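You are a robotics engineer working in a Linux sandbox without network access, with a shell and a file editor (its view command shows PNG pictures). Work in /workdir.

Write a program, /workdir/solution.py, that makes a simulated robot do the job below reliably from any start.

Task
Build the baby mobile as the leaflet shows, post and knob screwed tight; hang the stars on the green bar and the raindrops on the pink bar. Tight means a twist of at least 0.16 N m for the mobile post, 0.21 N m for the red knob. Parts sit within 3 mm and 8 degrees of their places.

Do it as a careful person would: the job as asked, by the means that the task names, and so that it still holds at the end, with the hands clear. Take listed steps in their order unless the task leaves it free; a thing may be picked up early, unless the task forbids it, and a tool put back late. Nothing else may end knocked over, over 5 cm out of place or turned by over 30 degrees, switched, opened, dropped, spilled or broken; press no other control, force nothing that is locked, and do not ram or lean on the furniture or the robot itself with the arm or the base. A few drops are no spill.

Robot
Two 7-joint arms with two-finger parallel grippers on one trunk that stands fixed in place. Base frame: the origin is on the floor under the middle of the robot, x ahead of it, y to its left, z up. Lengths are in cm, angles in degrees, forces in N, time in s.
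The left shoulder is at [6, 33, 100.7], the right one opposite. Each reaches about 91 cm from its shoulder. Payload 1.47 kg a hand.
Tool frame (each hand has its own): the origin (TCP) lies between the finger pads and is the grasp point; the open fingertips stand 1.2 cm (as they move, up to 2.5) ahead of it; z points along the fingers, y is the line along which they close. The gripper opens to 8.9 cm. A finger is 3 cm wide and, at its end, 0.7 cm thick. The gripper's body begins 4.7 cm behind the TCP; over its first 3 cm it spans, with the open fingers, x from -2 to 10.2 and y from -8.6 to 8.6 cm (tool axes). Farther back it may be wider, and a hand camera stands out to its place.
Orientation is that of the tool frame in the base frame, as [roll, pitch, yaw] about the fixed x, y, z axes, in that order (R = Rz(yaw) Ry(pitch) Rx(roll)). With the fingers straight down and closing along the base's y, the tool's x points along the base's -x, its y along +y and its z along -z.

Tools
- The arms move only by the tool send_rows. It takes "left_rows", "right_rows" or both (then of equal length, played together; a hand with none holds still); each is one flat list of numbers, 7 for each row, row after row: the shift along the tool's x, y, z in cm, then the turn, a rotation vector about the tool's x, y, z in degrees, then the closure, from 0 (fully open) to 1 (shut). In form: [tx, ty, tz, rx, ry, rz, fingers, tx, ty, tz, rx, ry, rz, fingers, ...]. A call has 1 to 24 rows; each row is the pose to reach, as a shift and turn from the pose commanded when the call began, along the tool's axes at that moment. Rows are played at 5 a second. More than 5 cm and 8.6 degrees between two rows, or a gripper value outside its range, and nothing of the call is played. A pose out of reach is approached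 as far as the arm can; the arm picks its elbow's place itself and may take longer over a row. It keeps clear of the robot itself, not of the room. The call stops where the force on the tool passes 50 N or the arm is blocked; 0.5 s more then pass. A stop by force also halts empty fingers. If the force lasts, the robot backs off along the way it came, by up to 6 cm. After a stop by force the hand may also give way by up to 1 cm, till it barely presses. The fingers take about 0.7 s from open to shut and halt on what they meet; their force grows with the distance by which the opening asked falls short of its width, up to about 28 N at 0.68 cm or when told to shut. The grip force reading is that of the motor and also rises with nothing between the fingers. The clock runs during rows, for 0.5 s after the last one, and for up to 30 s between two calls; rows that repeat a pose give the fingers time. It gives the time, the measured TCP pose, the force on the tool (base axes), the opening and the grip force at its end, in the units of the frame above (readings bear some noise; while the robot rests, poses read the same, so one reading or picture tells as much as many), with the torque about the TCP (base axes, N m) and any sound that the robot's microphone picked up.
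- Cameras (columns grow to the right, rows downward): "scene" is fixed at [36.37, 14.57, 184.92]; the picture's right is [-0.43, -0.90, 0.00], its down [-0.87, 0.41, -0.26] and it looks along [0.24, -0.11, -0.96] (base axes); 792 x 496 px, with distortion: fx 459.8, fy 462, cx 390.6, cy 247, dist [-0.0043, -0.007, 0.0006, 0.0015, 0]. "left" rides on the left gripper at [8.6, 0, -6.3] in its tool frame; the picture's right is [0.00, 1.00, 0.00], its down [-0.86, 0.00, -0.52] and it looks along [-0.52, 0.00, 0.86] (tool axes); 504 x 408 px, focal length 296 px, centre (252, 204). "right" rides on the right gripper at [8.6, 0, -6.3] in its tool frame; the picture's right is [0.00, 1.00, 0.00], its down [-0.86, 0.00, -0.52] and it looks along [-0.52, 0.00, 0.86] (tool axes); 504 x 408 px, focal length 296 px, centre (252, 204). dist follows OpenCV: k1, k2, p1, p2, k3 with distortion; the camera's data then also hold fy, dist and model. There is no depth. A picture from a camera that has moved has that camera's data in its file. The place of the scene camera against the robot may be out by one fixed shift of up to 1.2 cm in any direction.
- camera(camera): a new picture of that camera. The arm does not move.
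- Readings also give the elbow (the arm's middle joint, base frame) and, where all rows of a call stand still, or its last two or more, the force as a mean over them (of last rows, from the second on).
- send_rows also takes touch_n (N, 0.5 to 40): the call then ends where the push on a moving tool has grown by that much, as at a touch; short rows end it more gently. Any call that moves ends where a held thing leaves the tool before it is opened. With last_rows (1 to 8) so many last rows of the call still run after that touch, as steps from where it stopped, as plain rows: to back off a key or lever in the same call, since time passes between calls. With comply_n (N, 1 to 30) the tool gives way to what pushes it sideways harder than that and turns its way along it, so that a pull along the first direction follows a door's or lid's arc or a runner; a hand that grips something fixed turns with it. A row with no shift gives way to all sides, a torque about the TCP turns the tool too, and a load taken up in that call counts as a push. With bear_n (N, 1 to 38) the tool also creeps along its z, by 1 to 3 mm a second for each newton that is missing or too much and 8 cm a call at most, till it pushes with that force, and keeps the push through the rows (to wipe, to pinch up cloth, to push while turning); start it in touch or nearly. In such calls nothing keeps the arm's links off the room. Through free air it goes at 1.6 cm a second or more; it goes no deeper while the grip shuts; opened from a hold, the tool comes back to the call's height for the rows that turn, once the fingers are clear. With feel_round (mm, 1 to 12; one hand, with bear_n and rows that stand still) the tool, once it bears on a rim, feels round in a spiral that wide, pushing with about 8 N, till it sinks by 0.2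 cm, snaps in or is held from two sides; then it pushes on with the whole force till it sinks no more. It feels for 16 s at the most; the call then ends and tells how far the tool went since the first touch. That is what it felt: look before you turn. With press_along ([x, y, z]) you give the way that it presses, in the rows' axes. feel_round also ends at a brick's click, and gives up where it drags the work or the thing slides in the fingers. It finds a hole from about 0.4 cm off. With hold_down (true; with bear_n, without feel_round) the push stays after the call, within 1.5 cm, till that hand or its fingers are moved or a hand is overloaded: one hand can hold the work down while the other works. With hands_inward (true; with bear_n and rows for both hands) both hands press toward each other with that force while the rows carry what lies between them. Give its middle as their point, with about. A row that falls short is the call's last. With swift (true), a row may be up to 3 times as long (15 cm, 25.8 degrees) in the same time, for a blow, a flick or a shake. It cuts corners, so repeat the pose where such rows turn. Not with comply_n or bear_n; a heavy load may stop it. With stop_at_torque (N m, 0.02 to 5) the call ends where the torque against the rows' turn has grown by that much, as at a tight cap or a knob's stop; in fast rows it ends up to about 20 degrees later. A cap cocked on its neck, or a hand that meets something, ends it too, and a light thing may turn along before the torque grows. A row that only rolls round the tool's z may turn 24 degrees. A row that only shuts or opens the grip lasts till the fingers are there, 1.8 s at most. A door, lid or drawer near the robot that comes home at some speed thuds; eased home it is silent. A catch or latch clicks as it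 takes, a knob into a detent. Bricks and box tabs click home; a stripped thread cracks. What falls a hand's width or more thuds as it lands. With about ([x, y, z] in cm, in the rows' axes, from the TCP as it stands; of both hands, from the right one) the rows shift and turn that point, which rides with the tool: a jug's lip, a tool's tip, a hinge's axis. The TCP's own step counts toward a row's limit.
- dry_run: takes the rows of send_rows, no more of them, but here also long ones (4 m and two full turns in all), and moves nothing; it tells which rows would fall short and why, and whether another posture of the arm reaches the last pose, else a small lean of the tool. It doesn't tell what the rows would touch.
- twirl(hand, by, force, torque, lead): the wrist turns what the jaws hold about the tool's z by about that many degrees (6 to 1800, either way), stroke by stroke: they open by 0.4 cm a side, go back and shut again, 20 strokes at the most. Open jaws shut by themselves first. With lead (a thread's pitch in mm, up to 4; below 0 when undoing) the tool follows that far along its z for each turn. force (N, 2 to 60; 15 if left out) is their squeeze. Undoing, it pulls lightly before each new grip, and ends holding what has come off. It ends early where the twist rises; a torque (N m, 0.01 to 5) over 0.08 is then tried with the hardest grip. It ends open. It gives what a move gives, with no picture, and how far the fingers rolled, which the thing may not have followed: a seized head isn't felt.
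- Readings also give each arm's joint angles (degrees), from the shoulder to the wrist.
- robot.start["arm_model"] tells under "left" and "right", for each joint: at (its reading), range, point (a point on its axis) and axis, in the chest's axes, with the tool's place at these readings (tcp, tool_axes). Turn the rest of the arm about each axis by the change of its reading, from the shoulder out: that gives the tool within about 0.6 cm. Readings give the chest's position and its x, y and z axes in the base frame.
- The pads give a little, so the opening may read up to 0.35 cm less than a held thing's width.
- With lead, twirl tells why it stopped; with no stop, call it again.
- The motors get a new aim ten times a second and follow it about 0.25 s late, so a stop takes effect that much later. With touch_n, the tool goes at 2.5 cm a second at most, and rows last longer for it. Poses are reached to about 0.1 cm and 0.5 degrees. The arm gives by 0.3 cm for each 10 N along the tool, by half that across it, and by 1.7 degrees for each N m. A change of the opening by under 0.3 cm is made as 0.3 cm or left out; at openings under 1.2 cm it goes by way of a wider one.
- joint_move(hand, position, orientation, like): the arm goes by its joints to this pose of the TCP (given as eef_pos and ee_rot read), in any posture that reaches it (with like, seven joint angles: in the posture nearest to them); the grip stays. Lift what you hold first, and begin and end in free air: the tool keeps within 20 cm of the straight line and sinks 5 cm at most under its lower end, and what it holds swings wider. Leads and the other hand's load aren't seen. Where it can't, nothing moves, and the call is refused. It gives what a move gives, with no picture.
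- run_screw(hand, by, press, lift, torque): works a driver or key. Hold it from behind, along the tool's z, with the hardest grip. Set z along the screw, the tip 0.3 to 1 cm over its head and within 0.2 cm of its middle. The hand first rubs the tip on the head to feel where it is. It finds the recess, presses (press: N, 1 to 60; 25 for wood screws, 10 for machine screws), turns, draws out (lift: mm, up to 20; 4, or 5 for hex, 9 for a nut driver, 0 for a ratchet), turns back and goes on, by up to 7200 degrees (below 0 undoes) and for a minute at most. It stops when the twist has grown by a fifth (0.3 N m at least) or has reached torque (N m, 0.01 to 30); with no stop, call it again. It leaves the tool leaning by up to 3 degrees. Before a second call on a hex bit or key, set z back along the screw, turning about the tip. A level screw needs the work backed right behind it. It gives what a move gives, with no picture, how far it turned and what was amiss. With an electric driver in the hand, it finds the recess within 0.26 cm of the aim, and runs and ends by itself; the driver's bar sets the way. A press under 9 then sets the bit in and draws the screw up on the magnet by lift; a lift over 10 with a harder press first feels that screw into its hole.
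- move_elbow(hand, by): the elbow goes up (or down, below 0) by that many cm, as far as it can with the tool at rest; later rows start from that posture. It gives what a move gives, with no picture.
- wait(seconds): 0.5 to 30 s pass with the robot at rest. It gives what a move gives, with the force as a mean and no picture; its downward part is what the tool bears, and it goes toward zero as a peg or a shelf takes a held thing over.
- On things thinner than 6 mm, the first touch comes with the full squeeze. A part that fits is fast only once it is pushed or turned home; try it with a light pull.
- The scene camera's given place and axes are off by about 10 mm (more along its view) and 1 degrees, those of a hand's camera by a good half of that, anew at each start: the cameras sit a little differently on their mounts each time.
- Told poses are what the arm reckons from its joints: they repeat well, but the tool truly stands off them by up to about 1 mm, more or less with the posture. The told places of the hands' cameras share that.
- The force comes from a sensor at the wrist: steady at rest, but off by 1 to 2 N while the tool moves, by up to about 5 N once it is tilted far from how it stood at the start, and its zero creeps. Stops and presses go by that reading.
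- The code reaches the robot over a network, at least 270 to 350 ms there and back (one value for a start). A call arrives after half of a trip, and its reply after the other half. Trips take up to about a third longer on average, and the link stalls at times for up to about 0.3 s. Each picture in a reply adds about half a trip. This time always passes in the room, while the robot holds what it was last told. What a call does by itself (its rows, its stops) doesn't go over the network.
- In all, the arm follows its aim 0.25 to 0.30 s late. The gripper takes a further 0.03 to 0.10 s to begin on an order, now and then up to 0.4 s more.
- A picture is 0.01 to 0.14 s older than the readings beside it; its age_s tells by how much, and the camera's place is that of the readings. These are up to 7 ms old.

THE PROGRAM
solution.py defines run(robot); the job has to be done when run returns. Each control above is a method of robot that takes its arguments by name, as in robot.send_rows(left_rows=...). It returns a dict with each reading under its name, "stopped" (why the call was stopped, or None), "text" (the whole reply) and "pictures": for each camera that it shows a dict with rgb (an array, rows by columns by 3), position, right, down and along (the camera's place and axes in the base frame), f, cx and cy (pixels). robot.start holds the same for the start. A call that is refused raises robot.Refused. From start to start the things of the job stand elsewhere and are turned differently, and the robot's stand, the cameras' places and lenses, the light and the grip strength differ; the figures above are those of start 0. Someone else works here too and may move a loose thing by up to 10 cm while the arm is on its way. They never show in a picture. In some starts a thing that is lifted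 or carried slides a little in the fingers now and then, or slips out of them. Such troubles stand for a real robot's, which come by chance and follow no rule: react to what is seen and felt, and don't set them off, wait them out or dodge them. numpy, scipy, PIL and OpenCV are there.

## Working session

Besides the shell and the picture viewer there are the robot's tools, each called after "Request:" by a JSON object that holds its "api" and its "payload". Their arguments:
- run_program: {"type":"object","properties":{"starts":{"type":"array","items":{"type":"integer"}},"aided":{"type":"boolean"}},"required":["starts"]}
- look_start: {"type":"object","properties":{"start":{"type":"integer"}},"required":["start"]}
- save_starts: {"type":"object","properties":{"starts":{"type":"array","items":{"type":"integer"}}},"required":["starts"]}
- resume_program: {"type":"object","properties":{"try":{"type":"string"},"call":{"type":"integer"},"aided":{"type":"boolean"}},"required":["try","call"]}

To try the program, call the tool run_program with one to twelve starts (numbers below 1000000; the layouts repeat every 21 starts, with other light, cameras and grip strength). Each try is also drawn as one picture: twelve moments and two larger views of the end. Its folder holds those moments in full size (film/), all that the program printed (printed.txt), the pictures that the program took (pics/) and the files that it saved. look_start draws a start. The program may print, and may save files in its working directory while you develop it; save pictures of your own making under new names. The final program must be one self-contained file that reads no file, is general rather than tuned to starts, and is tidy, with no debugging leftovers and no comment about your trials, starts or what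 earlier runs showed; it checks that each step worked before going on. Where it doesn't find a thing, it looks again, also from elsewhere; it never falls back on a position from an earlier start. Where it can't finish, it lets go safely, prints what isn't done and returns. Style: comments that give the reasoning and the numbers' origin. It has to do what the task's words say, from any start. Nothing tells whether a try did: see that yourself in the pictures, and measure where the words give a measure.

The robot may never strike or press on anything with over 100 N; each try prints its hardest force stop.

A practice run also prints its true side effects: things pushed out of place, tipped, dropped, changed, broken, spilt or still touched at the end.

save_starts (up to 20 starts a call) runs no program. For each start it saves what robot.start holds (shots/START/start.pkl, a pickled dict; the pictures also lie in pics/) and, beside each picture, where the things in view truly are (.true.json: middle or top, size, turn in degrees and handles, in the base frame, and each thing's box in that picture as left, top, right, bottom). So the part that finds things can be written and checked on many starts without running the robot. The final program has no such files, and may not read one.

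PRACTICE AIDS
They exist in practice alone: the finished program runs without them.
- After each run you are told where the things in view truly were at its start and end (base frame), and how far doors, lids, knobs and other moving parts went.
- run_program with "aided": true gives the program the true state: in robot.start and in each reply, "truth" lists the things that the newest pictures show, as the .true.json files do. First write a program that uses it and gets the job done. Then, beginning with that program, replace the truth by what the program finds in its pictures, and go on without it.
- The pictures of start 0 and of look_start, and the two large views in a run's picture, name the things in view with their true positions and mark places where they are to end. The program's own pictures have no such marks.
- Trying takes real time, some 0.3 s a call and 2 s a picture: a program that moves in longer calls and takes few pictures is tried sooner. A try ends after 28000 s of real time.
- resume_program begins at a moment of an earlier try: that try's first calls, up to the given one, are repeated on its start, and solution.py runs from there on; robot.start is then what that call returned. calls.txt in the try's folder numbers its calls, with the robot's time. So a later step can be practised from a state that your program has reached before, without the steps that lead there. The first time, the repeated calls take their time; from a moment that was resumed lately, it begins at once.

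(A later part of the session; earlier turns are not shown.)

```bash
cd /workdir; cat w/summary.txt; cat w/rect.py; cat w/mont.py; ls shots/0 shots/0/pics; cat shots/0/pics/*scene*.true.json | head -80
```

```text
0 [42.51, 25.48, 101.16] [36.8, -13.38, 108.59] [180.0, 0.0, -180.0] [-0.0, 0.0, 100.7] [ 36.37  14.57 184.92] 459.8 296.3
     mobile foot [58.6, 2.3, 75.9] [15.0, 15.0, 3.8] 176.0 0 [74.0, 77.7]
     mobile drum [71.7, 17.8, 75.5] [5.6, 5.6, 3.0] -98.0 0 [74.0, 77.0]
     green cross bar [54.0, 29.3, 74.8] [27.6, 2.4, 1.6] -88.0 0 [74.0, 75.6]
     pink cross bar [60.5, 26.8, 74.8] [27.6, 2.4, 1.6] 86.0 0 [74.0, 75.6]
     wooden star [58.9, -13.0, 74.8] [5.9, 1.6, 8.4] -85.0 90 [74.0, 75.6]
     wooden star [76.2, -25.4, 74.8] [5.9, 1.6, 8.4] -123.0 90 [74.0, 75.6]
     wooden raindrop [59.2, -24.9, 74.8] [4.6, 1.6, 9.5] -118.0 90 [74.0, 75.6]
     wooden raindrop [79.2, -13.8, 74.8] [4.6, 1.6, 9.5] -83.0 90 [74.0, 75.6]
     mobile post [69.1, 28.0, 76.1] [4.4, 4.4, 22.8] 175.0 90 [73.9, 78.4]
     red knob [73.4, 2.8, 75.4] [3.2, 3.2, 2.8] 120.0 0 [74.0, 76.8]
1 [57.68, 27.3, 99.87] [43.07, -16.8, 101.4] [-180.0, 0.1, -179.9] [0.01, 0.0, 100.7] [ 40.62 -11.85 179.19] 472.1 296.3
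     mobile foot [59.3, 4.0, 75.9] [15.0, 15.0, 3.8] 12.0 0 [74.0, 77.7]
     mobile drum [71.2, 40.8, 75.5] [5.6, 5.6, 3.0] -175.0 0 [74.0, 77.0]
     green cross bar [52.3, 29.5, 74.8] [27.6, 2.4, 1.6] 79.0 0 [74.0, 75.6]
     pink cross bar [59.9, 33.7, 74.8] [27.6, 2.4, 1.6] 90.0 0 [74.0, 75.6]
     wooden star [56.5, -15.1, 74.8] [5.9, 1.6, 8.4] -95.0 90 [74.0, 75.6]
     wooden star [70.6, -22.1, 74.8] [5.9, 1.6, 8.4] -86.0 90 [74.0, 75.6]
     wooden raindrop [59.2, -27.3, 74.8] [4.6, 1.6, 9.5] -70.0 90 [74.0, 75.6]
     wooden raindrop [69.0, -12.5, 74.8] [4.6, 1.6, 9.5] -91.0 90 [74.0, 75.6]
     mobile post [78.3, 28.0, 75.6] [4.4, 4.4, 22.8] 163.0 94 [72.7, 78.5]
     red knob [72.2, 17.9, 75.4] [3.2, 3.2, 2.8] -134.0 0 [74.0, 76.8]
2 [56.93, 22.46, 98.7] [39.53, -24.08, 106.99] [180.0, 0.0, 180.0] [0.0, 0.02, 100.71] [ 20.29  62.4  198.6 ] 653.0 296.3
     mobile foot [67.9, -6.7, 75.9] [15.0, 15.0, 3.8] -178.0 0 [74.0, 77.7]
     mobile drum [85.4, 18.3, 75.5] [5.6, 5.6, 3.0] -22.0 0 [74.0, 77.0]
     green cross bar [64.1, 29.7, 74.8] [27.6, 2.4, 1.6] 94.0 0 [74.0, 75.6]
     pink cross bar [70.2, 21.0, 74.8] [27.6, 2.4, 1.6] -90.0 0 [74.0, 75.6]
     wooden star [68.1, -22.3, 74.8] [5.9, 1.6, 8.4] -84.0 90 [74.0, 75.6]
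     wooden star [81.6, -32.7, 74.8] [5.9, 1.6, 8.4] -98.0 90 [74.0, 75.6]
     wooden raindrop [68.1, -32.7, 74.8] [4.6, 1.6, 9.5] -95.0 90 [74.0, 75.6]
     wooden raindrop [80.6, -22.5, 74.8] [4.6, 1.6, 9.5] -81.0 90 [74.0, 75.6]
     mobile post [60.9, 7.8, 75.2] [4.4, 4.4, 22.8] 138.0 90 [72.7, 77.8]
     red knob [74.9, 31.2, 75.4] [3.2, 3.2, 2.8] 174.0 0 [74.0, 76.8]
3 [44.09, 14.16, 100.67] [52.04, -32.46, 104.05] [-180.0, -0.1, -179.8] [-0.01, -0.02, 100.72] [ 30.61  11.51 183.74] 509.5 296.3
     mobile foot [62.2, -7.1, 75.9] [15.0, 15.0, 3.8] -156.0 0 [74.0, 77.7]
     mobile drum [85.5, 25.6, 75.5] [5.6, 5.6, 3.0] 71.0 0 [74.0, 77.0]
     green cross bar [53.8, 23.6, 74.8] [27.6, 2.4, 1.6] 78.0 0 [74.0, 75.6]
     pink cross bar [73.7, 33.9, 74.8] [27.6, 2.4, 1.6] -95.0 0 [74.0, 75.6]
     wooden star [58.8, -22.9, 74.8] [5.9, 1.6, 8.4] -70.0 90 [74.0, 75.6]
     wooden star [70.3, -30.0, 74.8] [5.9, 1.6, 8.4] -90.0 90 [74.0, 75.6]
     wooden raindrop [70.7, -38.9, 74.8] [4.6, 1.6, 9.5] -75.0 90 [74.0, 75.6]
     wooden raindrop [71.8, -21.7, 74.8] [4.6, 1.6, 9.5] -87.0 90 [74.0, 75.6]
     mobile post [87.1, -0.1, 75.6] [4.4, 4.4, 22.8] 26.0 94 [72.7, 78.5]
     red knob [69.4, 7.5, 75.4] [3.2, 3.2, 2.8] 142.0 0 [74.0, 76.8]
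     leaflet [88.7, -41.4, 87.3] [42.0, 19.3, 26.5] -91.0 0 [74.0, 100.5]
4 [43.37, 16.12, 100.69] [32.84, -62.7, 103.16] [180.0, -0.1, -180.0] [0.0, 0.01, 100.68] [ 46.1  -29.47 191.03] 665.9 296.3
     mobile foot [63.3, -7.3, 75.9] [15.0, 15.0, 3.8] 106.0 0 [74.0, 77.7]
     mobile drum [80.1, 20.3, 75.5] [5.6, 5.6, 3.0] -78.0 0 [74.0, 77.0]
     green cross bar [59.3, 19.0, 74.8] [27.6, 2.4, 1.6] -89.0 0 [74.0, 75.6]
     pink cross bar [65.2, 21.0, 74.8] [27.6, 2.4, 1.6] -90.0 0 [74.0, 75.6]
     wooden star [62.3, -23.3, 74.8] [5.9, 1.6, 8.4] -89.0 90 [74.0, 75.6]
     wooden star [80.3, -36.8, 74.8] [5.9, 1.6, 8.4] -77.0 90 [74.0, 75.6]
     wooden raindrop [67.1, -34.6, 74.8] [4.6, 1.6, 9.5] -115.0 90 [74.0, 75.6]
     wooden raindrop [75.9, -21.6, 74.8] [4.6, 1.6, 9.5] -106.0 90 [74.0, 75.6]
     mobile post [71.7, 15.6, 75.6] [4.4, 4.4, 22.8] -102.0 94 [72.7, 78.5]
     red knob [79.2, 0.3, 75.4] [3.2, 3.2, 2.8] 50.0 0 [74.0, 76.8]
5 [33.62, 62.02, 105.43] [42.31, -18.77, 101.64] [-180.0, 0.0, 180.0] [0.0, -0.01, 100.68] [ 24.1   28.9  183.85] 495.1 296.3
     mobile foot [60.7, 3.0, 75.9] [15.0, 15.0, 3.8] 74.0 0 [74.0, 77.7]
     mobile drum [71.7, 32.6, 75.5] [5.6, 5.6, 3.0] 161.0 0 [74.0, 77.0]
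     green cross bar [52.6, 33.3, 74.8] [27.6, 2.4, 1.6] -97.0 0 [74.0, 75.6]
     pink cross bar [61.0, 34.5, 74.8] [27.6, 2.4, 1.6] 92.0 0 [74.0, 75.6]
     wooden star [57.2, -13.1, 74.8] [5.9, 1.6, 8.4] -53.0 90 [74.0, 75.6]
     wooden star [72.9, -24.7, 74.8] [5.9, 1.6, 8.4] -109.0 90 [74.0, 75.6]
     wooden raindrop [58.8, -25.7, 74.8] [4.6, 1.6, 9.5] -63.0 90 [74.0, 75.6]
     wooden raindrop [70.0, -12.2, 74.8] [4.6, 1.6, 9.5] -97.0 90 [74.0, 75.6]
     mobile post [89.7, 19.5, 75.6] [4.4, 4.4, 22.8] -74.0 94 [72.7, 78.5]
     red knob [74.4, 22.5, 75.4] [3.2, 3.2, 2.8] -139.0 0 [74.0, 76.8]
6 [44.32, 13.32, 103.86] [58.89, -27.88, 100.29] [-180.0, -0.1, 180.0] [-0.0, -0.01, 100.7] [ 32.5   15.91 180.31] 444.5 296.3
     mobile foot [69.2, -2.8, 75.9] [15.0, 15.0, 3.8] -11.0 0 [74.0, 77.7]
     mobile drum [77.5, 31.0, 75.5] [5.6, 5.6, 3.0] -174.0 0 [74.0, 77.0]
     green cross bar [57.5, 37.3, 74.8] [27.6, 2.4, 1.6] 49.0 0 [74.0, 75.6]
     pink cross bar [87.5, 12.8, 74.8] [27.6, 2.4, 1.6] -78.0 0 [74.0, 75.6]
     wooden star [56.7, -17.2, 74.8] [5.9, 1.6, 8.4] -74.0 90 [74.0, 75.6]
     wooden star [76.2, -25.4, 74.8] [5.9, 1.6, 8.4] -86.0 90 [74.0, 75.6]
     wooden raindrop [63.5, -34.1, 74.8] [4.6, 1.6, 9.5] -87.0 90 [74.0, 75.6]
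     wooden raindrop [73.5, -16.3, 74.8] [4.6, 1.6, 9.5] -89.0 90 [74.0, 75.6]
     mobile post [67.8, 17.8, 75.6] [4.4, 4.4, 22.8] 153.0 94 [72.7, 78.5]
     red knob [54.7, 0.1, 75.4] [3.2, 3.2, 2.8] -149.0 0 [74.0, 76.8]
     leaflet [99.9, -28.6, 87.3] [42.0, 19.3, 26.5] -108.0 0 [74.0, 100.5]
7 [43.76, 15.08, 100.65] [40.42, -22.52, 107.69] [-180.0, 0.0, -180.0] [-0.01, 0.01, 100.71] [ 31.01 -19.37 190.6 ] 610.1 296.3
     mobile foot [70.6, -4.0, 75.9] [15.0, 15.0, 3.8] 3.0 0 [74.0, 77.7]
     mobile drum [75.5, 23.2, 75.5] [5.6, 5.6, 3.0] 100.0 0 [74.0, 77.0]
     green cross bar [51.4, 25.6, 74.8] [27.6, 2.4, 1.6] -86.0 0 [74.0, 75.6]
     pink cross bar [59.0, 33.6, 74.8] [27.6, 2.4, 1.6] 101.0 0 [74.0, 75.6]
     wooden star [57.0, -23.5, 74.8] [5.9, 1.6, 8.4] -117.0 90 [74.0, 75.6]
     wooden star [72.1, -30.8, 74.8] [5.9, 1.6, 8.4] -84.0 90 [74.0, 75.6]
     wooden raindrop [54.9, -36.4, 74.8] [4.6, 1.6, 9.5] -97.0 90 [74.0, 75.6]
     wooden raindrop [71.8, -19.9, 74.8] [4.6, 1.6, 9.5] -88.0 90 [74.0, 75.6]
     mobile post [56.0, -1.0, 75.6] [4.4, 4.4, 22.8] -69.0 94 [72.7, 78.5]
     red knob [68.1, 19.7, 75.4] [3.2, 3.2, 2.8] -138.0 0 [74.0, 76.8]
8 [45.46, 8.52, 98.7] [41.72, -32.07, 102.8] [-180.0, 0.0, 179.9] [-0.01, -0.01, 100.69] [ 40.5  -21.8  182.15] 599.5 296.3
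     mobile foot [60.7, -15.6, 75.9] [15.0, 15.0, 3.8] -160.0 0 [74.0, 77.7]
     mobile drum [64.7, 1.3, 75.5] [5.6, 5.6, 3.0] -19.0 0 [74.0, 77.0]
     green cross bar [54.2, 10.4, 74.8] [27.6, 2.4, 1.6] -101.0 0 [74.0, 75.6]
     pink cross bar [79.9, 10.4, 74.8] [27.6, 2.4, 1.6] 95.0 0 [74.0, 75.6]
     wooden star [57.6, -34.0, 74.8] [5.9, 1.6, 8.4] -72.0 90 [74.0, 75.6]
     wooden star [74.8, -47.0, 74.8] [5.9, 1.6, 8.4] -85.0 90 [74.0, 75.6]
     wooden raindrop [56.1, -43.6, 74.8] [4.6, 1.6, 9.5] -76.0 90 [74.0, 75.6]
     wooden raindrop [78.5, -35.0, 74.8] [4.6, 1.6, 9.5] -105.0 90 [74.0, 75.6]
     mobile post [87.4, -16.3, 75.6] [4.4, 4.4, 22.8] -163.0 94 [72.7, 78.5]
     red knob [62.0, 9.7, 75.4] [3.2, 3.2, 2.8] 134.0 0 [74.0, 76.8]
9 [41.02, 21.53, 107.61] [44.81, -11.46, 104.19] [-180.0, 0.0, -179.9] [-0.01, -0.0, 100.71] [ 33.63  25.43 185.24] 479.6 296.3
     mobile foot [62.3, 3.4, 75.9] [15.0, 15.0, 3.8] 175.0 0 [74.0, 77.7]
     mobile drum [77.3, 31.8, 75.5] [5.6, 5.6, 3.0] -176.0 0 [74.0, 77.0]
     green cross bar [55.1, 37.7, 74.8] [27.6, 2.4, 1.6] 93.0 0 [74.0, 75.6]
     pink cross bar [60.2, 31.0, 74.8] [27.6, 2.4, 1.6] -90.0 0 [74.0, 75.6]
     wooden star [58.5, -11.5, 74.8] [5.9, 1.6, 8.4] -67.0 90 [74.0, 75.6]
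     wooden star [76.2, -23.3, 74.8] [5.9, 1.6, 8.4] -127.0 90 [74.0, 75.6]
     wooden raindrop [60.8, -22.8, 74.8] [4.6, 1.6, 9.5] -74.0 90 [74.0, 75.6]
     wooden raindrop [77.9, -9.1, 74.8] [4.6, 1.6, 9.5] -83.0 90 [74.0, 75.6]
     mobile post [73.6, 21.3, 75.6] [4.4, 4.4, 22.8] 0.0 94 [72.7, 78.5]
     red knob [84.1, -0.2, 75.4] [3.2, 3.2, 2.8] 27.0 0 [74.0, 76.8]
10 [39.17, 51.37, 109.27] [46.18, 2.87, 100.68] [180.0, 0.0, 180.0] [0.0, -0.0, 100.69] [ 44.89  24.68 183.54] 562.5 296.3
     mobile foot [56.0, 33.2, 75.9] [15.0, 15.0, 3.8] -139.0 0 [74.0, 77.7]
     mobile drum [49.1, 50.2, 75.5] [5.6, 5.6, 3.0] 175.0 0 [74.0, 77.0]
     green cross bar [32.3, 43.7, 74.8] [27.6, 2.4, 1.6] -44.0 0 [74.0, 75.6]
     pink cross bar [31.0, 52.5, 74.8] [27.6, 2.4, 1.6] -44.0 0 [74.0, 75.6]
     wooden star [59.7, 18.1, 74.8] [5.9, 1.6, 8.4] -49.0 90 [74.0, 75.6]
     wooden star [82.2, 18.2, 74.8] [5.9, 1.6, 8.4] -19.0 90 [74.0, 75.6]
     wooden raindrop [70.2, 8.2, 74.8] [4.6, 1.6, 9.5] -48.0 90 [74.0, 75.6]
     wooden raindrop [76.6, 30.5, 74.8] [4.6, 1.6, 9.5] -44.0 90 [74.0, 75.6]
     mobile post [63.1, 58.4, 75.6] [4.4, 4.4, 22.8] -7.0 94 [72.7, 78.5]
     red knob [37.4, 59.1, 75.4] [3.2, 3.2, 2.8] -72.0 0 [74.0, 76.8]
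11 [38.44, 7.39, 105.56] [40.76, -21.99, 103.87] [180.0, 0.0, -180.0] [0.01, -0.03, 100.71] [ 37.37 -65.05 168.52] 635.8 296.3
     mobile foot [65.9, -6.5, 75.9] [15.0, 15.0, 3.8] -28.0 0 [74.0, 77.7]
     mobile drum [68.2, 24.9, 75.5] [5.6, 5.6, 3.0] 176.0 0 [74.0, 77.0]
     green cross bar [52.6, 15.8, 74.8] [27.6, 2.4, 1.6] 90.0 0 [74.0, 75.6]
     pink cross bar [60.2, 25.9, 74.8] [27.6, 2.4, 1.6] -95.0 0 [74.0, 75.6]
     wooden star [59.2, -22.4, 74.8] [5.9, 1.6, 8.4] -105.0 90 [74.0, 75.6]
     wooden star [73.5, -32.4, 74.8] [5.9, 1.6, 8.4] -111.0 90 [74.0, 75.6]
     wooden raindrop [59.5, -34.6, 74.8] [4.6, 1.6, 9.5] -108.0 90 [74.0, 75.6]
     wooden raindrop [73.3, -23.0, 74.8] [4.6, 1.6, 9.5] -94.0 90 [74.0, 75.6]
     mobile post [88.0, 1.3, 75.6] [4.4, 4.4, 22.8] -79.0 94 [72.7, 78.5]
     red knob [79.3, 15.0, 75.4] [3.2, 3.2, 2.8] -119.0 0 [74.0, 76.8]
12 [41.6, 20.23, 107.0] [57.02, -29.75, 101.82] [180.0, -0.1, -180.0] [0.01, 0.01, 100.69] [ 37.42   1.02 183.19] 583.8 296.3
     mobile foot [79.6, 1.6, 75.9] [15.0, 15.0, 3.8] 10.0 0 [74.0, 77.7]
     mobile drum [72.9, 25.8, 75.5] [5.6, 5.6, 3.0] -157.0 0 [74.0, 77.0]
     green cross bar [59.0, 26.0, 74.8] [27.6, 2.4, 1.6] -90.0 0 [74.0, 75.6]
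     pink cross bar [65.2, 26.0, 74.8] [27.6, 2.4, 1.6] -90.0 0 [74.0, 75.6]
     wooden star [63.1, -17.3, 74.8] [5.9, 1.6, 8.4] -84.0 90 [74.0, 75.6]
     wooden star [76.6, -27.7, 74.8] [5.9, 1.6, 8.4] -98.0 90 [74.0, 75.6]
     wooden raindrop [63.1, -27.7, 74.8] [4.6, 1.6, 9.5] -95.0 90 [74.0, 75.6]
     wooden raindrop [75.6, -17.5, 74.8] [4.6, 1.6, 9.5] -81.0 90 [74.0, 75.6]
     mobile post [56.4, 7.0, 75.6] [4.4, 4.4, 22.8] -73.0 94 [72.7, 78.5]
     red knob [71.5, 35.5, 75.4] [3.2, 3.2, 2.8] -136.0 0 [74.0, 76.8]
13 [38.93, 4.15, 108.9] [47.13, -44.78, 106.0] [-180.0, 0.0, -180.0] [-0.01, -0.02, 100.71] [  1.07 -74.84 121.86] 649.2 296.3
     mobile foot [63.3, -14.4, 75.9] [15.0, 15.0, 3.8] 73.0 0 [74.0, 77.7]
     mobile drum [72.0, 17.5, 75.5] [5.6, 5.6, 3.0] -160.0 0 [74.0, 77.0]
     green cross bar [53.6, 12.9, 74.8] [27.6, 2.4, 1.6] -85.0 0 [74.0, 75.6]
     pink cross bar [62.9, 12.1, 74.8] [27.6, 2.4, 1.6] -83.0 0 [74.0, 75.6]
     wooden star [58.5, -31.9, 74.8] [5.9, 1.6, 8.4] -60.0 90 [74.0, 75.6]
     wooden star [71.6, -42.5, 74.8] [5.9, 1.6, 8.4] -115.0 90 [74.0, 75.6]
     wooden raindrop [57.0, -47.5, 74.8] [4.6, 1.6, 9.5] -100.0 90 [74.0, 75.6]
     wooden raindrop [71.9, -30.3, 74.8] [4.6, 1.6, 9.5] -111.0 90 [74.0, 75.6]
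     mobile post [86.9, -13.7, 75.6] [4.4, 4.4, 22.8] -153.0 94 [72.7, 78.5]
     red knob [82.7, -1.8, 75.4] [3.2, 3.2, 2.8] -42.0 0 [74.0, 76.8]
14 [38.95, 3.78, 109.14] [39.85, -23.55, 105.85] [180.0, -0.1, -180.0] [-0.02, -0.0, 100.7] [ 53.4   10.67 182.83] 419.2 296.3
     mobile foot [66.3, -8.8, 75.9] [15.0, 15.0, 3.8] -73.0 0 [74.0, 77.7]
     mobile drum [84.1, -18.5, 75.5] [5.6, 5.6, 3.0] 48.0 0 [74.0, 77.0]
     green cross bar [57.0, 22.0, 74.8] [27.6, 2.4, 1.6] -89.0 0 [74.0, 75.6]
     pink cross bar [80.7, 5.7, 74.8] [27.6, 2.4, 1.6] -8.0 0 [74.0, 75.6]
     wooden star [58.2, -28.3, 74.8] [5.9, 1.6, 8.4] -83.0 90 [74.0, 75.6]
     wooden star [71.2, -40.5, 74.8] [5.9, 1.6, 8.4] -95.0 90 [74.0, 75.6]
     wooden raindrop [59.8, -42.0, 74.8] [4.6, 1.6, 9.5] -71.0 90 [74.0, 75.6]
     wooden raindrop [78.7, -28.6, 74.8] [4.6, 1.6, 9.5] -113.0 90 [74.0, 75.6]
     mobile post [50.7, -12.8, 75.6] [4.4, 4.4, 22.8] -98.0 94 [72.7, 78.5]
     red knob [71.9, 20.1, 75.4] [3.2, 3.2, 2.8] 97.0 0 [74.0, 76.8]
15 [41.49, 20.52, 104.02] [45.35, -9.36, 100.95] [180.0, 0.0, 180.0] [0.01, 0.02, 100.69] [ 45.56 -11.36 182.88] 488.2 296.3
     mobile foot [68.9, 4.7, 75.9] [15.0, 15.0, 3.8] -166.0 0 [74.0, 77.7]
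     mobile drum [85.0, -1.2, 75.5] [5.6, 5.6, 3.0] -41.0 0 [74.0, 77.0]
     green cross bar [53.6, 30.7, 74.8] [27.6, 2.4, 1.6] -81.0 0 [74.0, 75.6]
     pink cross bar [77.1, 16.7, 74.8] [27.6, 2.4, 1.6] 0.0 0 [74.0, 75.6]
     wooden star [58.9, -10.1, 74.8] [5.9, 1.6, 8.4] -90.0 90 [74.0, 75.6]
     wooden star [80.3, -25.4, 74.8] [5.9, 1.6, 8.4] -108.0 90 [74.0, 75.6]
     wooden raindrop [55.5, -18.5, 74.8] [4.6, 1.6, 9.5] -75.0 90 [74.0, 75.6]
     wooden raindrop [71.4, -13.7, 74.8] [4.6, 1.6, 9.5] -71.0 90 [74.0, 75.6]
     mobile post [78.9, 30.9, 75.6] [4.4, 4.4, 22.8] 46.0 94 [72.7, 78.5]
     red knob [50.3, 4.6, 75.4] [3.2, 3.2, 2.8] 79.0 0 [74.0, 76.8]
16 [47.22, 25.05, 99.19] [44.52, -12.77, 100.83] [-179.8, 0.1, -179.8] [0.0, 0.01, 100.7] [ 50.3   12.59 182.44] 383.3 296.3
     mobile foot [67.2, 1.5, 75.9] [15.0, 15.0, 3.8] -100.0 0 [74.0, 77.7]
     mobile drum [77.8, 16.1, 75.5] [5.6, 5.6, 3.0] -112.0 0 [74.0, 77.0]
     green cross bar [52.9, 33.4, 74.8] [27.6, 2.4, 1.6] -86.0 0 [74.0, 75.6]
     pink cross bar [59.4, 29.7, 74.8] [27.6, 2.4, 1.6] -94.0 0 [74.0, 75.6]
     wooden star [55.2, -14.5, 74.8] [5.9, 1.6, 8.4] -92.0 90 [74.0, 75.6]
     wooden star [77.9, -22.9, 74.8] [5.9, 1.6, 8.4] -124.0 90 [74.0, 75.6]
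     wooden raindrop [59.2, -27.0, 74.8] [4.6, 1.6, 9.5] -113.0 90 [74.0, 75.6]
     wooden raindrop [75.4, -11.9, 74.8] [4.6, 1.6, 9.5] -79.0 90 [74.0, 75.6]
     mobile post [82.7, 28.5, 75.6] [4.4, 4.4, 22.8] 156.0 94 [72.7, 78.5]
     red knob [71.5, 40.1, 75.4] [3.2, 3.2, 2.8] 167.0 0 [74.0, 76.8]
17 [41.52, 20.53, 103.99] [42.05, -19.41, 106.96] [180.0, 0.0, -179.9] [0.01, -0.0, 100.68] [ 40.8   10.57 183.58] 600.7 296.3
     mobile foot [61.4, 5.4, 75.9] [15.0, 15.0, 3.8] 139.0 0 [74.0, 77.7]
     mobile drum [67.3, 29.1, 75.5] [5.6, 5.6, 3.0] 143.0 0 [74.0, 77.0]
     green cross bar [53.0, 33.4, 74.8] [27.6, 2.4, 1.6] -87.0 0 [74.0, 75.6]
     pink cross bar [58.7, 34.2, 74.8] [27.6, 2.4, 1.6] -95.0 0 [74.0, 75.6]
     wooden star [59.3, -11.0, 74.8] [5.9, 1.6, 8.4] -80.0 90 [74.0, 75.6]
     wooden star [77.2, -26.5, 74.8] [5.9, 1.6, 8.4] -109.0 90 [74.0, 75.6]
     wooden raindrop [63.0, -26.8, 74.8] [4.6, 1.6, 9.5] -130.0 90 [74.0, 75.6]
     wooden raindrop [70.7, -13.8, 74.8] [4.6, 1.6, 9.5] -87.0 90 [74.0, 75.6]
     mobile post [79.8, -7.7, 75.6] [4.4, 4.4, 22.8] -106.0 94 [72.7, 78.5]
     red knob [81.4, 32.0, 75.4] [3.2, 3.2, 2.8] 67.0 0 [74.0, 76.8]
18 [42.66, 17.94, 102.22] [36.18, -14.89, 108.82] [180.0, 0.0, 180.0] [0.0, 0.01, 100.7] [ 42.8   11.74 185.74] 444.9 296.3
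     mobile foot [63.8, 2.1, 75.9] [15.0, 15.0, 3.8] -5.0 0 [74.0, 77.7]
     mobile drum [68.1, 32.7, 75.5] [5.6, 5.6, 3.0] 36.0 0 [74.0, 77.0]
     green cross bar [51.6, 25.4, 74.8] [27.6, 2.4, 1.6] 90.0 0 [74.0, 75.6]
     pink cross bar [58.4, 31.3, 74.8] [27.6, 2.4, 1.6] -99.0 0 [74.0, 75.6]
     wooden star [54.5, -14.0, 74.8] [5.9, 1.6, 8.4] -80.0 90 [74.0, 75.6]
     wooden star [78.7, -23.3, 74.8] [5.9, 1.6, 8.4] -127.0 90 [74.0, 75.6]
     wooden raindrop [58.6, -22.5, 74.8] [4.6, 1.6, 9.5] -84.0 90 [74.0, 75.6]
     wooden raindrop [74.8, -10.8, 74.8] [4.6, 1.6, 9.5] -86.0 90 [74.0, 75.6]
     mobile post [88.4, 8.8, 75.6] [4.4, 4.4, 22.8] -64.0 94 [72.7, 78.5]
     red knob [76.5, 17.7, 75.4] [3.2, 3.2, 2.8] 135.0 0 [74.0, 76.8]
19 [42.74, 17.76, 100.41] [35.62, -59.95, 108.57] [-180.0, 0.0, -180.0] [0.0, -0.0, 100.67] [ 34.13  11.99 193.04] 578.4 296.3
     mobile foot [69.0, 0.5, 75.9] [15.0, 15.0, 3.8] 179.0 0 [74.0, 77.7]
     mobile drum [73.9, 31.2, 75.5] [5.6, 5.6, 3.0] 25.0 0 [74.0, 77.0]
     green cross bar [54.0, 31.0, 74.8] [27.6, 2.4, 1.6] -90.0 0 [74.0, 75.6]
     pink cross bar [59.8, 38.0, 74.8] [27.6, 2.4, 1.6] 87.0 0 [74.0, 75.6]
     wooden star [58.1, -12.3, 74.8] [5.9, 1.6, 8.4] -84.0 90 [74.0, 75.6]
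     wooden star [71.6, -22.7, 74.8] [5.9, 1.6, 8.4] -98.0 90 [74.0, 75.6]
     wooden raindrop [58.1, -22.7, 74.8] [4.6, 1.6, 9.5] -95.0 90 [74.0, 75.6]
     wooden raindrop [70.6, -12.5, 74.8] [4.6, 1.6, 9.5] -81.0 90 [74.0, 75.6]
     mobile post [53.2, 4.4, 75.6] [4.4, 4.4, 22.8] -133.0 94 [72.7, 78.5]
     red knob [83.3, 10.8, 75.4] [3.2, 3.2, 2.8] 24.0 0 [74.0, 76.8]
20 [37.6, 10.92, 109.02] [43.89, -25.8, 107.76] [-180.0, 0.0, -180.0] [-0.01, -0.01, 100.69] [ 33.85 -12.65 185.5 ] 609.2 296.3
     mobile foot [67.3, -0.8, 75.9] [15.0, 15.0, 3.8] -72.0 0 [74.0, 77.7]
     mobile drum [82.4, 13.1, 75.5] [5.6, 5.6, 3.0] -160.0 0 [74.0, 77.0]
     green cross bar [54.0, 26.0, 74.8] [27.6, 2.4, 1.6] -90.0 0 [74.0, 75.6]
     pink cross bar [61.8, 33.8, 74.8] [27.6, 2.4, 1.6] 83.0 0 [74.0, 75.6]
     wooden star [58.1, -17.3, 74.8] [5.9, 1.6, 8.4] -84.0 90 [74.0, 75.6]
     wooden star [71.6, -27.7, 74.8] [5.9, 1.6, 8.4] -98.0 90 [74.0, 75.6]
     wooden raindrop [58.1, -27.7, 74.8] [4.6, 1.6, 9.5] -95.0 90 [74.0, 75.6]
     wooden raindrop [70.6, -17.5, 74.8] [4.6, 1.6, 9.5] -81.0 90 [74.0, 75.6]
     mobile post [51.2, 7.7, 75.6] [4.4, 4.4, 22.8] 96.0 94 [72.7, 78.5]
     red knob [72.6, 24.2, 75.4] [3.2, 3.2, 2.8] 80.0 0 [74.0, 76.8]
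import pickle,cv2,numpy as np
def load(f):
    r=pickle.load(open(f,'rb')); return list(r['pictures'].values())[0]
def proj(p,X):
    d=X-p['position']; z=d@p['along']
    return np.stack([p['cx']+p['f']*(d@p['right'])/z, p['cy']+p.get('fy',p['f'])*(d@p['down'])/z],-1)
def rect(p,o,u,v,ur,vr,res=0.02,grid=True):
    U,V=np.meshgrid(np.arange(ur[0],ur[1],res),np.arange(vr[0],vr[1],res))
    X=np.asarray(o)+U[...,None]*np.asarray(u)+V[...,None]*np.asarray(v)
    m=proj(p,X).astype(np.float32)
    im=cv2.remap(p['rgb'][:,:,::-1].copy(),m[...,0]-0.5,m[...,1]-0.5,cv2.INTER_CUBIC)
    if grid:
        ov=im.copy()
        for a in range(int(np.ceil(ur[0])),int(ur[1])+1):
            x=int(round((a-ur[0])/res)); cv2.line(ov,(x,0),(x,im.shape[0]),(255,255,255),1); cv2.putText(im,str(a),(x+2,12),0,0.4,(0,255,255),1)
        for a in range(int(np.ceil(vr[0])),int(vr[1])+1):
            y=int(round((a-vr[0])/res)); cv2.line(ov,(0,y),(im.shape[1],y),(255,255,255),1); cv2.putText(im,str(a),(2,y-2),0,0.4,(0,255,255),1)
        im=cv2.addWeighted(im,0.7,ov,0.3,0)
    return im
def stack(ims):
    w=max(i.shape[1] for i in ims)
    return np.vstack([cv2.copyMakeBorder(i,0,2,0,w-i.shape[1],0) for i in ims])
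import sys,cv2,numpy as np,glob
# mont.py out cols scale files...
out,cols,sc=sys.argv[1],int(sys.argv[2]),float(sys.argv[3]); fs=sys.argv[4:]
ims=[]
for f in fs:
    im=cv2.imread(f); im=cv2.resize(im,None,fx=sc,fy=sc,interpolation=cv2.INTER_AREA if sc<1 else cv2.INTER_CUBIC)
    cv2.putText(im,f.split('/')[-1][:-4],(4,16),0,0.5,(0,255,255),1); ims.append(im)
h=max(i.shape[0] for i in ims); w=max(i.shape[1] for i in ims)
ims=[cv2.copyMakeBorder(i,0,h-i.shape[0],0,w-i.shape[1],0) for i in ims]
while len(ims)%cols: ims.append(np.zeros_like(ims[0]))
cv2.imwrite(out,np.vstack([np.hstack(ims[i:i+cols]) for i in range(0,len(ims),cols)]),[1,92])
shots/0:
pics
start.pkl

shots/0/pics:
000_left.json
000_left.png
000_left.true.json
000_right.json
000_right.png
000_right.true.json
000_scene.json
000_scene.png
000_scene.true.json
{"time_s": 0.0, "things": [{"name": "mobile foot", "centre": [58.6, 2.3, 75.9], "size": [15.0, 15.0, 3.8], "yaw": 176.0, "tilt": 0, "foot_top_z": [74.0, 77.7], "box": [362, 230, 424, 292]}, {"name": "mobile drum", "centre": [71.7, 17.8, 75.5], "size": [5.6, 5.6, 3.0], "yaw": -98.0, "tilt": 0, "foot_top_z": [74.0, 77.0], "box": [299, 227, 324, 252]}, {"name": "green cross bar", "centre": [54.0, 29.3, 74.8], "size": [27.6, 2.4, 1.6], "yaw": -88.0, "tilt": 0, "foot_top_z": [74.0, 75.6], "box": [243, 298, 350, 358]}, {"name": "pink cross bar", "centre": [60.5, 26.8, 74.8], "size": [27.6, 2.4, 1.6], "yaw": 86.0, "tilt": 0, "foot_top_z": [74.0, 75.6], "box": [240, 274, 351, 321]}, {"name": "wooden star", "centre": [58.9, -13.0, 74.8], "size": [5.9, 1.6, 8.4], "yaw": -85.0, "tilt": 90, "foot_top_z": [74.0, 75.6], "box": [435, 217, 463, 251]}, {"name": "wooden star", "centre": [76.2, -25.4, 74.8], "size": [5.9, 1.6, 8.4], "yaw": -123.0, "tilt": 90, "foot_top_z": [74.0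, 75.6], "box": [448, 139, 470, 171]}, {"name": "wooden raindrop", "centre": [59.2, -24.9, 74.8], "size": [4.6, 1.6, 9.5], "yaw": -118.0, "tilt": 90, "foot_top_z": [74.0, 75.6], "box": [480, 193, 499, 231]}, {"name": "wooden raindrop", "centre": [79.2, -13.8, 74.8], "size": [4.6, 1.6, 9.5], "yaw": -83.0, "tilt": 90, "foot_top_z": [74.0, 75.6], "box": [400, 146, 429, 180]}, {"name": "mobile post", "centre": [69.1, 28.0, 76.1], "size": [4.4, 4.4, 22.8], "yaw": 175.0, "tilt": 90, "foot_top_z": [73.9, 78.4], "box": [252, 220, 294, 312]}, {"name": "red knob", "centre": [73.4, 2.8, 75.4], "size": [3.2, 3.2, 2.8], "yaw": 120.0, "tilt": 0, "foot_top_z": [74.0, 76.8], "box": [358, 201, 371, 216]}]}
```

View /workdir/start0/pics/000_scene.png

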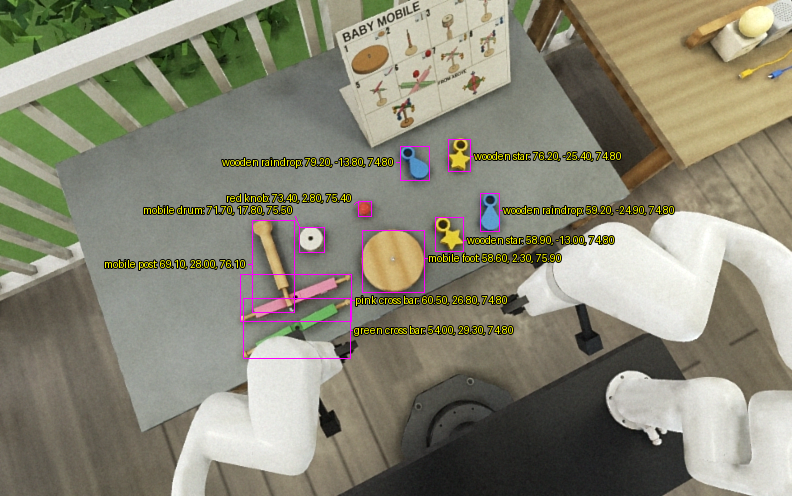

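View /workdir/w/scenes0.jpg

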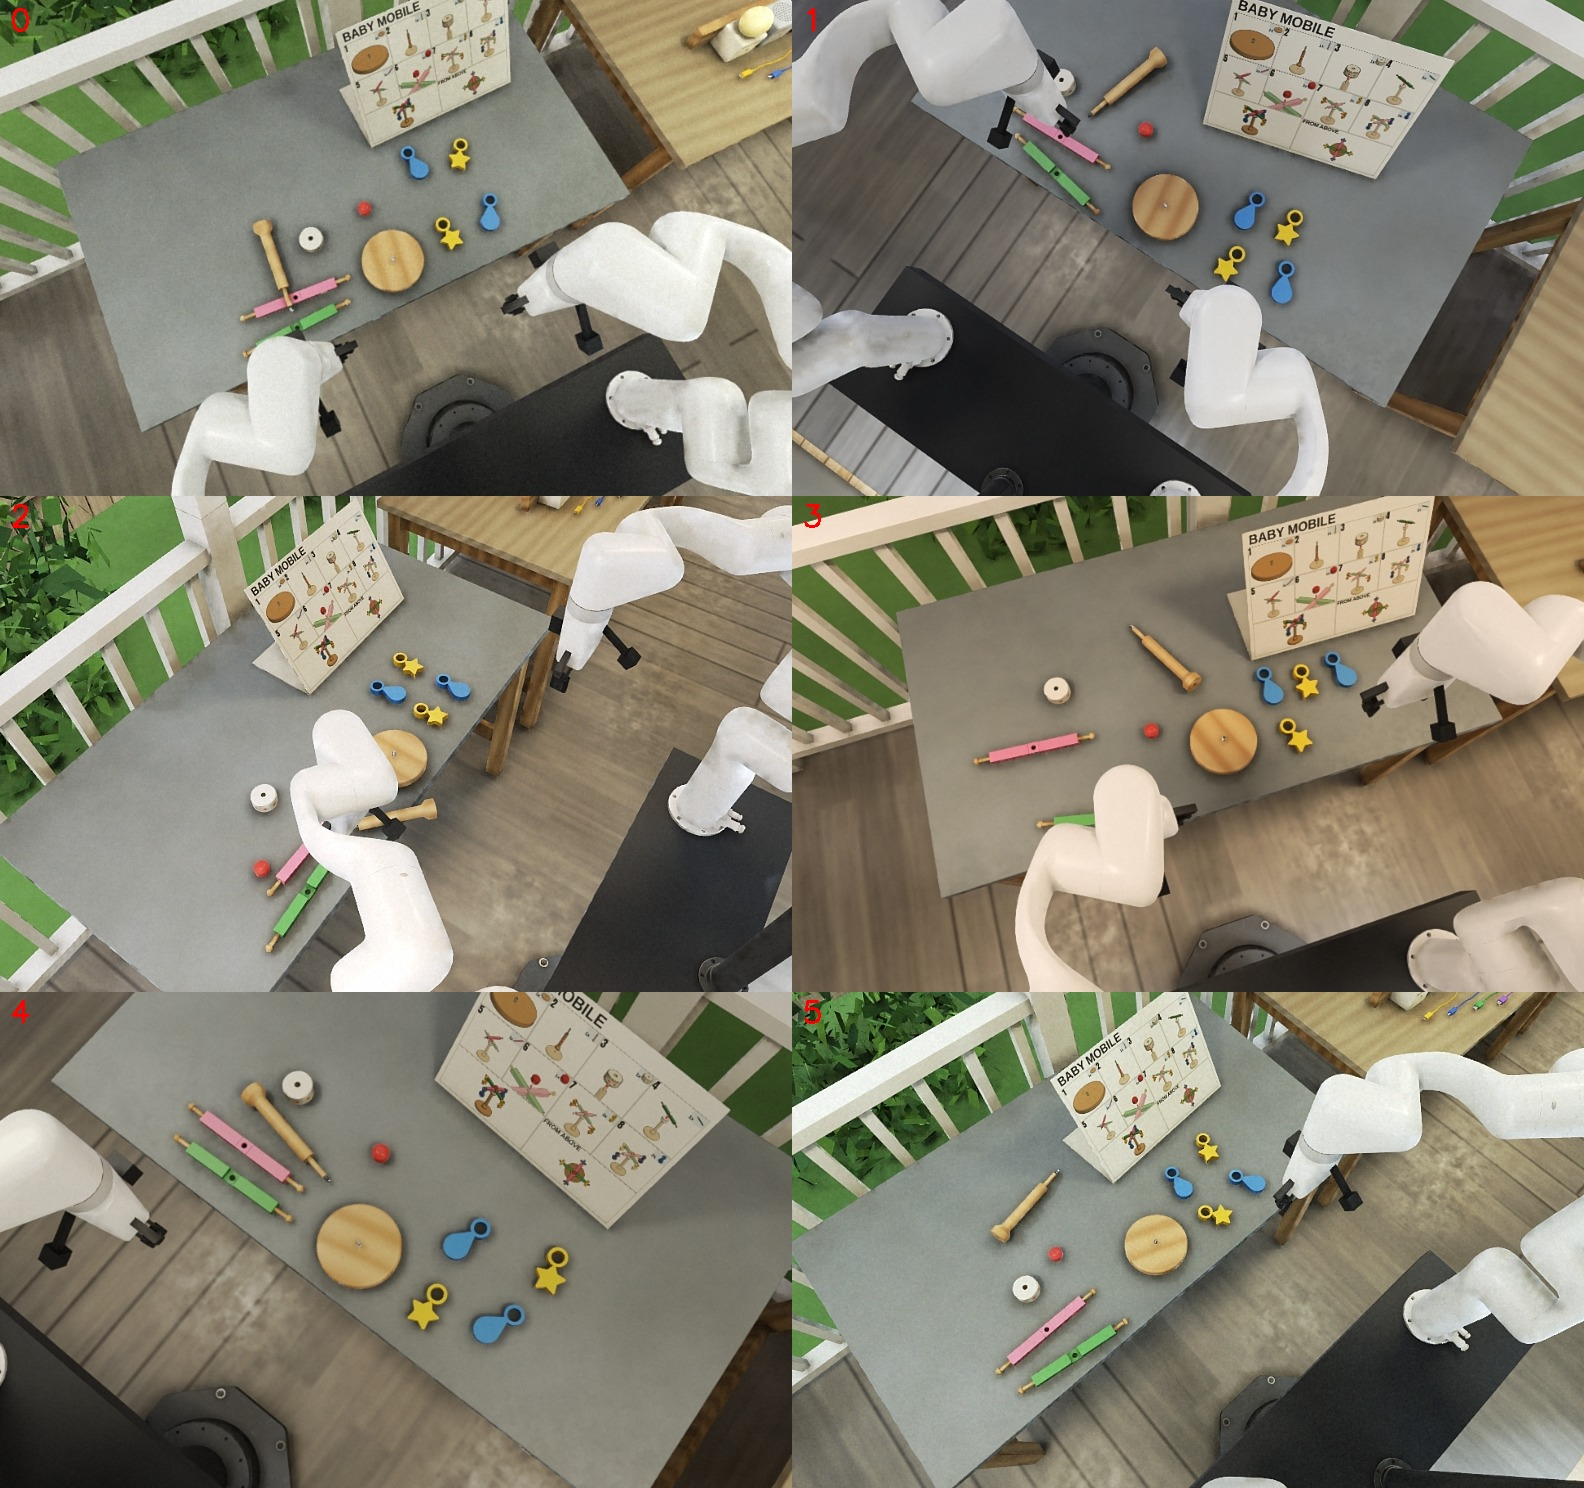

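```bash
cd /workdir; ls runs/003_start20 runs/004_start20 runs/013_start41 runs/007_start20; cat w/e1.py
```

```text
runs/003_start20:
calls.txt
film
film.png
leaf0.pkl
leaf0.png
leaf1.pkl
leaf1.png
leaf2.pkl
leaf2.png
leaf3.pkl
leaf3.png
leaf4.pkl
leaf4.png
pics
printed.txt
sc.pkl
sc.png
solution.py

runs/004_start20:
calls.txt
drop.pkl
drop.png
drum.pkl
drum.png
drum_o.pkl
drum_o.png
film
film.png
foot.pkl
foot.png
foot_o.pkl
foot_o.png
green.pkl
green.png
green_e.pkl
green_e.png
green_o.pkl
green_o.png
knob.pkl
knob.png
knob_o.pkl
knob_o.png
pics
pink_o.pkl
pink_o.png
post.pkl
post.png
post_a.pkl
post_a.png
post_b.pkl
post_b.png
post_end.pkl
post_end.png
printed.txt
solution.py
star.pkl
star.png
star_o.pkl
star_o.png

runs/007_start20:
a0.pkl
a0.png
a1.pkl
a1.png
a2.pkl
a2.png
a3.pkl
a3.png
a4.pkl
a4.png
a5.pkl
a5.png
calls.txt
film
film.png
pics
printed.txt
solution.py

runs/013_start41:
calls.txt
drum0.pkl
drum0.png
drum1.pkl
drum1.png
drum2.pkl
drum2.png
film
film.png
green0.pkl
green0.png
green1.pkl
green1.png
green2.pkl
green2.png
knob0.pkl
knob0.png
knob1.pkl
knob1.png
knob2.pkl
knob2.png
knob3.pkl
knob3.png
pics
pink0.pkl
pink0.png
pink1.pkl
pink1.png
pink2.pkl
pink2.png
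pink3.pkl
pink3.png
printed.txt
solution.py
def put(L,robot,off,xy,R,zbot,zend,name):
    # off: TCP minus the bottom centre of the part, tool axes
    L.go(np.r_[xy,zbot+0.6]+R@off,R,step=2); L.show(name+' over'); truth(robot,name); snap(robot,'left',name+'1')
    for k in range(3):
        n=L.p[2]-(zend-0.3+(R@off)[2])
        rep=L.go(L.p-UP*n,step=0.2,touch_n=3); L.show('down'); truth(robot,name,'post')
        if n<0.6 or L.p[2]-(zend+(R@off)[2])<0.15: break
        L.call('send_rows',left_rows=[0,0,0,0,0,0,1.0]*5,bear_n=4,press_along=list(L.R.T@-UP)); truth(robot,name,'post')
    snap(robot,'left',name+'2')
def run(robot):
    L=X(robot,'left',MODEL); R=X(robot,'right',MODEL)
    L.call('send_rows',left_rows=[0,0,-0.5,0,0,0,0.5]*2); L.grip=0.5
    L.go([58.3,1.05,103],step=1); L.go([58,15,103],FWD)
    P=np.array(truth(robot,'post')[0]['centre'])[:2]
    z=unit(d2(-15)*0.5-UP*0.866); Rg=frame(z,UP)
    c=np.array([82.4,13.1,74]); p=c+UP*3.25-z*0.3
    L.go(p-z*10,Rg); L.gap(7.5); L.go(p,step=1); L.fingers(1.0); L.show('drum'); off=L.R.T@(L.p-c)
    L.go(L.p-z*10,step=2); L.go([62,14,104],step=2); snap(robot,'left','drum0')
    put(L,robot,off,P+[0.12,0],L.R,99.2,93.4,'drum')
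    L.gap(7); L.go(L.p+UP*7,step=1); truth(robot,'drum','post')
    Rg=frame([0,0,-1],d2(-90)); c=np.array([54,26,74.]); p=c+[0,0,2.8]
    L.go([54,26,100],Rg); L.gap(4.5); L.go(p+UP*3); L.go(p,step=1); L.fingers(1.0); L.show('green'); off=L.R.T@(L.p-c)
    L.go([54,26,103],step=2); snap(robot,'left','green0')
    put(L,robot,off,P+[0,0.12],L.R,99.2,96.4,'green')
    L.gap(4.5); L.go(L.p+UP*4.5,step=1); T=truth(robot,'green')
    a=83; Rg=frame([0,0,-1],d2(a-180)); c=np.array([61.8,33.8,74.]); p=c+[0,0,2.8]+d2(a)*3.3
    L.go([58,34,100],Rg); L.go(p+UP*3); L.go(p,step=1); L.fingers(1.0); L.show('pink'); off=L.R.T@(L.p-c)
    L.go([55,26,103],step=2); snap(robot,'left','pink0')
    put(L,robot,off,P,frame([0,0,-1],d2(T[0]['yaw']+90+1)),99.2,96.4,'pink')
    L.gap(4.5); L.go(L.p+UP*4.5,step=1); T=truth(robot,'bar','drum','post'); snap(robot,'left','pink3')
    c=np.array([72.6,24.2,74.]); p=c+[0,0,3.0]
    L.go([60,24,101],FWD); L.gap(5.5); L.go(p+UP*4); snap(robot,'left','knob0'); L.go(p,step=1); L.fingers(1.0); L.show('knob'); off=L.R.T@(L.p-c); snap(robot,'left','knob1')
    L.go([60,24,90],step=2); L.go([55,20,103],frame([0,0,-1],d2(110)),step=2);
    L.go(np.r_[P,99.8]+L.R@off,step=2); truth(robot,'knob','post'); snap(robot,'left','knob2')
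    L.go(L.p-UP*2,step=0.12,touch_n=3); L.show('touch'); truth(robot,'knob','post')
    for k in range(3):
        rows=[]
        for i in range(1,8): rows+=[0,0,0,0,0,12.*i,1.0]
        L.call('send_rows',left_rows=rows,bear_n=5); truth(robot,'knob','post')
    snap(robot,'left','knob3')
```

```bash
cd /workdir; python3 w/mont.py w/a.jpg 4 0.9 runs/004_start20/{drop,drum,drum_o,foot,foot_o,green,green_e,knob,knob_o,pink_o,post,post_a,post_b,post_end,star,star_o}.png; python3 w/mont.py w/b.jpg 4 0.9 runs/013_start41/{drum0,drum1,drum2,green0,green1,green2,pink0,pink1,pink2,pink3,knob0,knob1,knob2,knob3}.png runs/007_start20/a{1,4}.png
```

```text
(no output)
```

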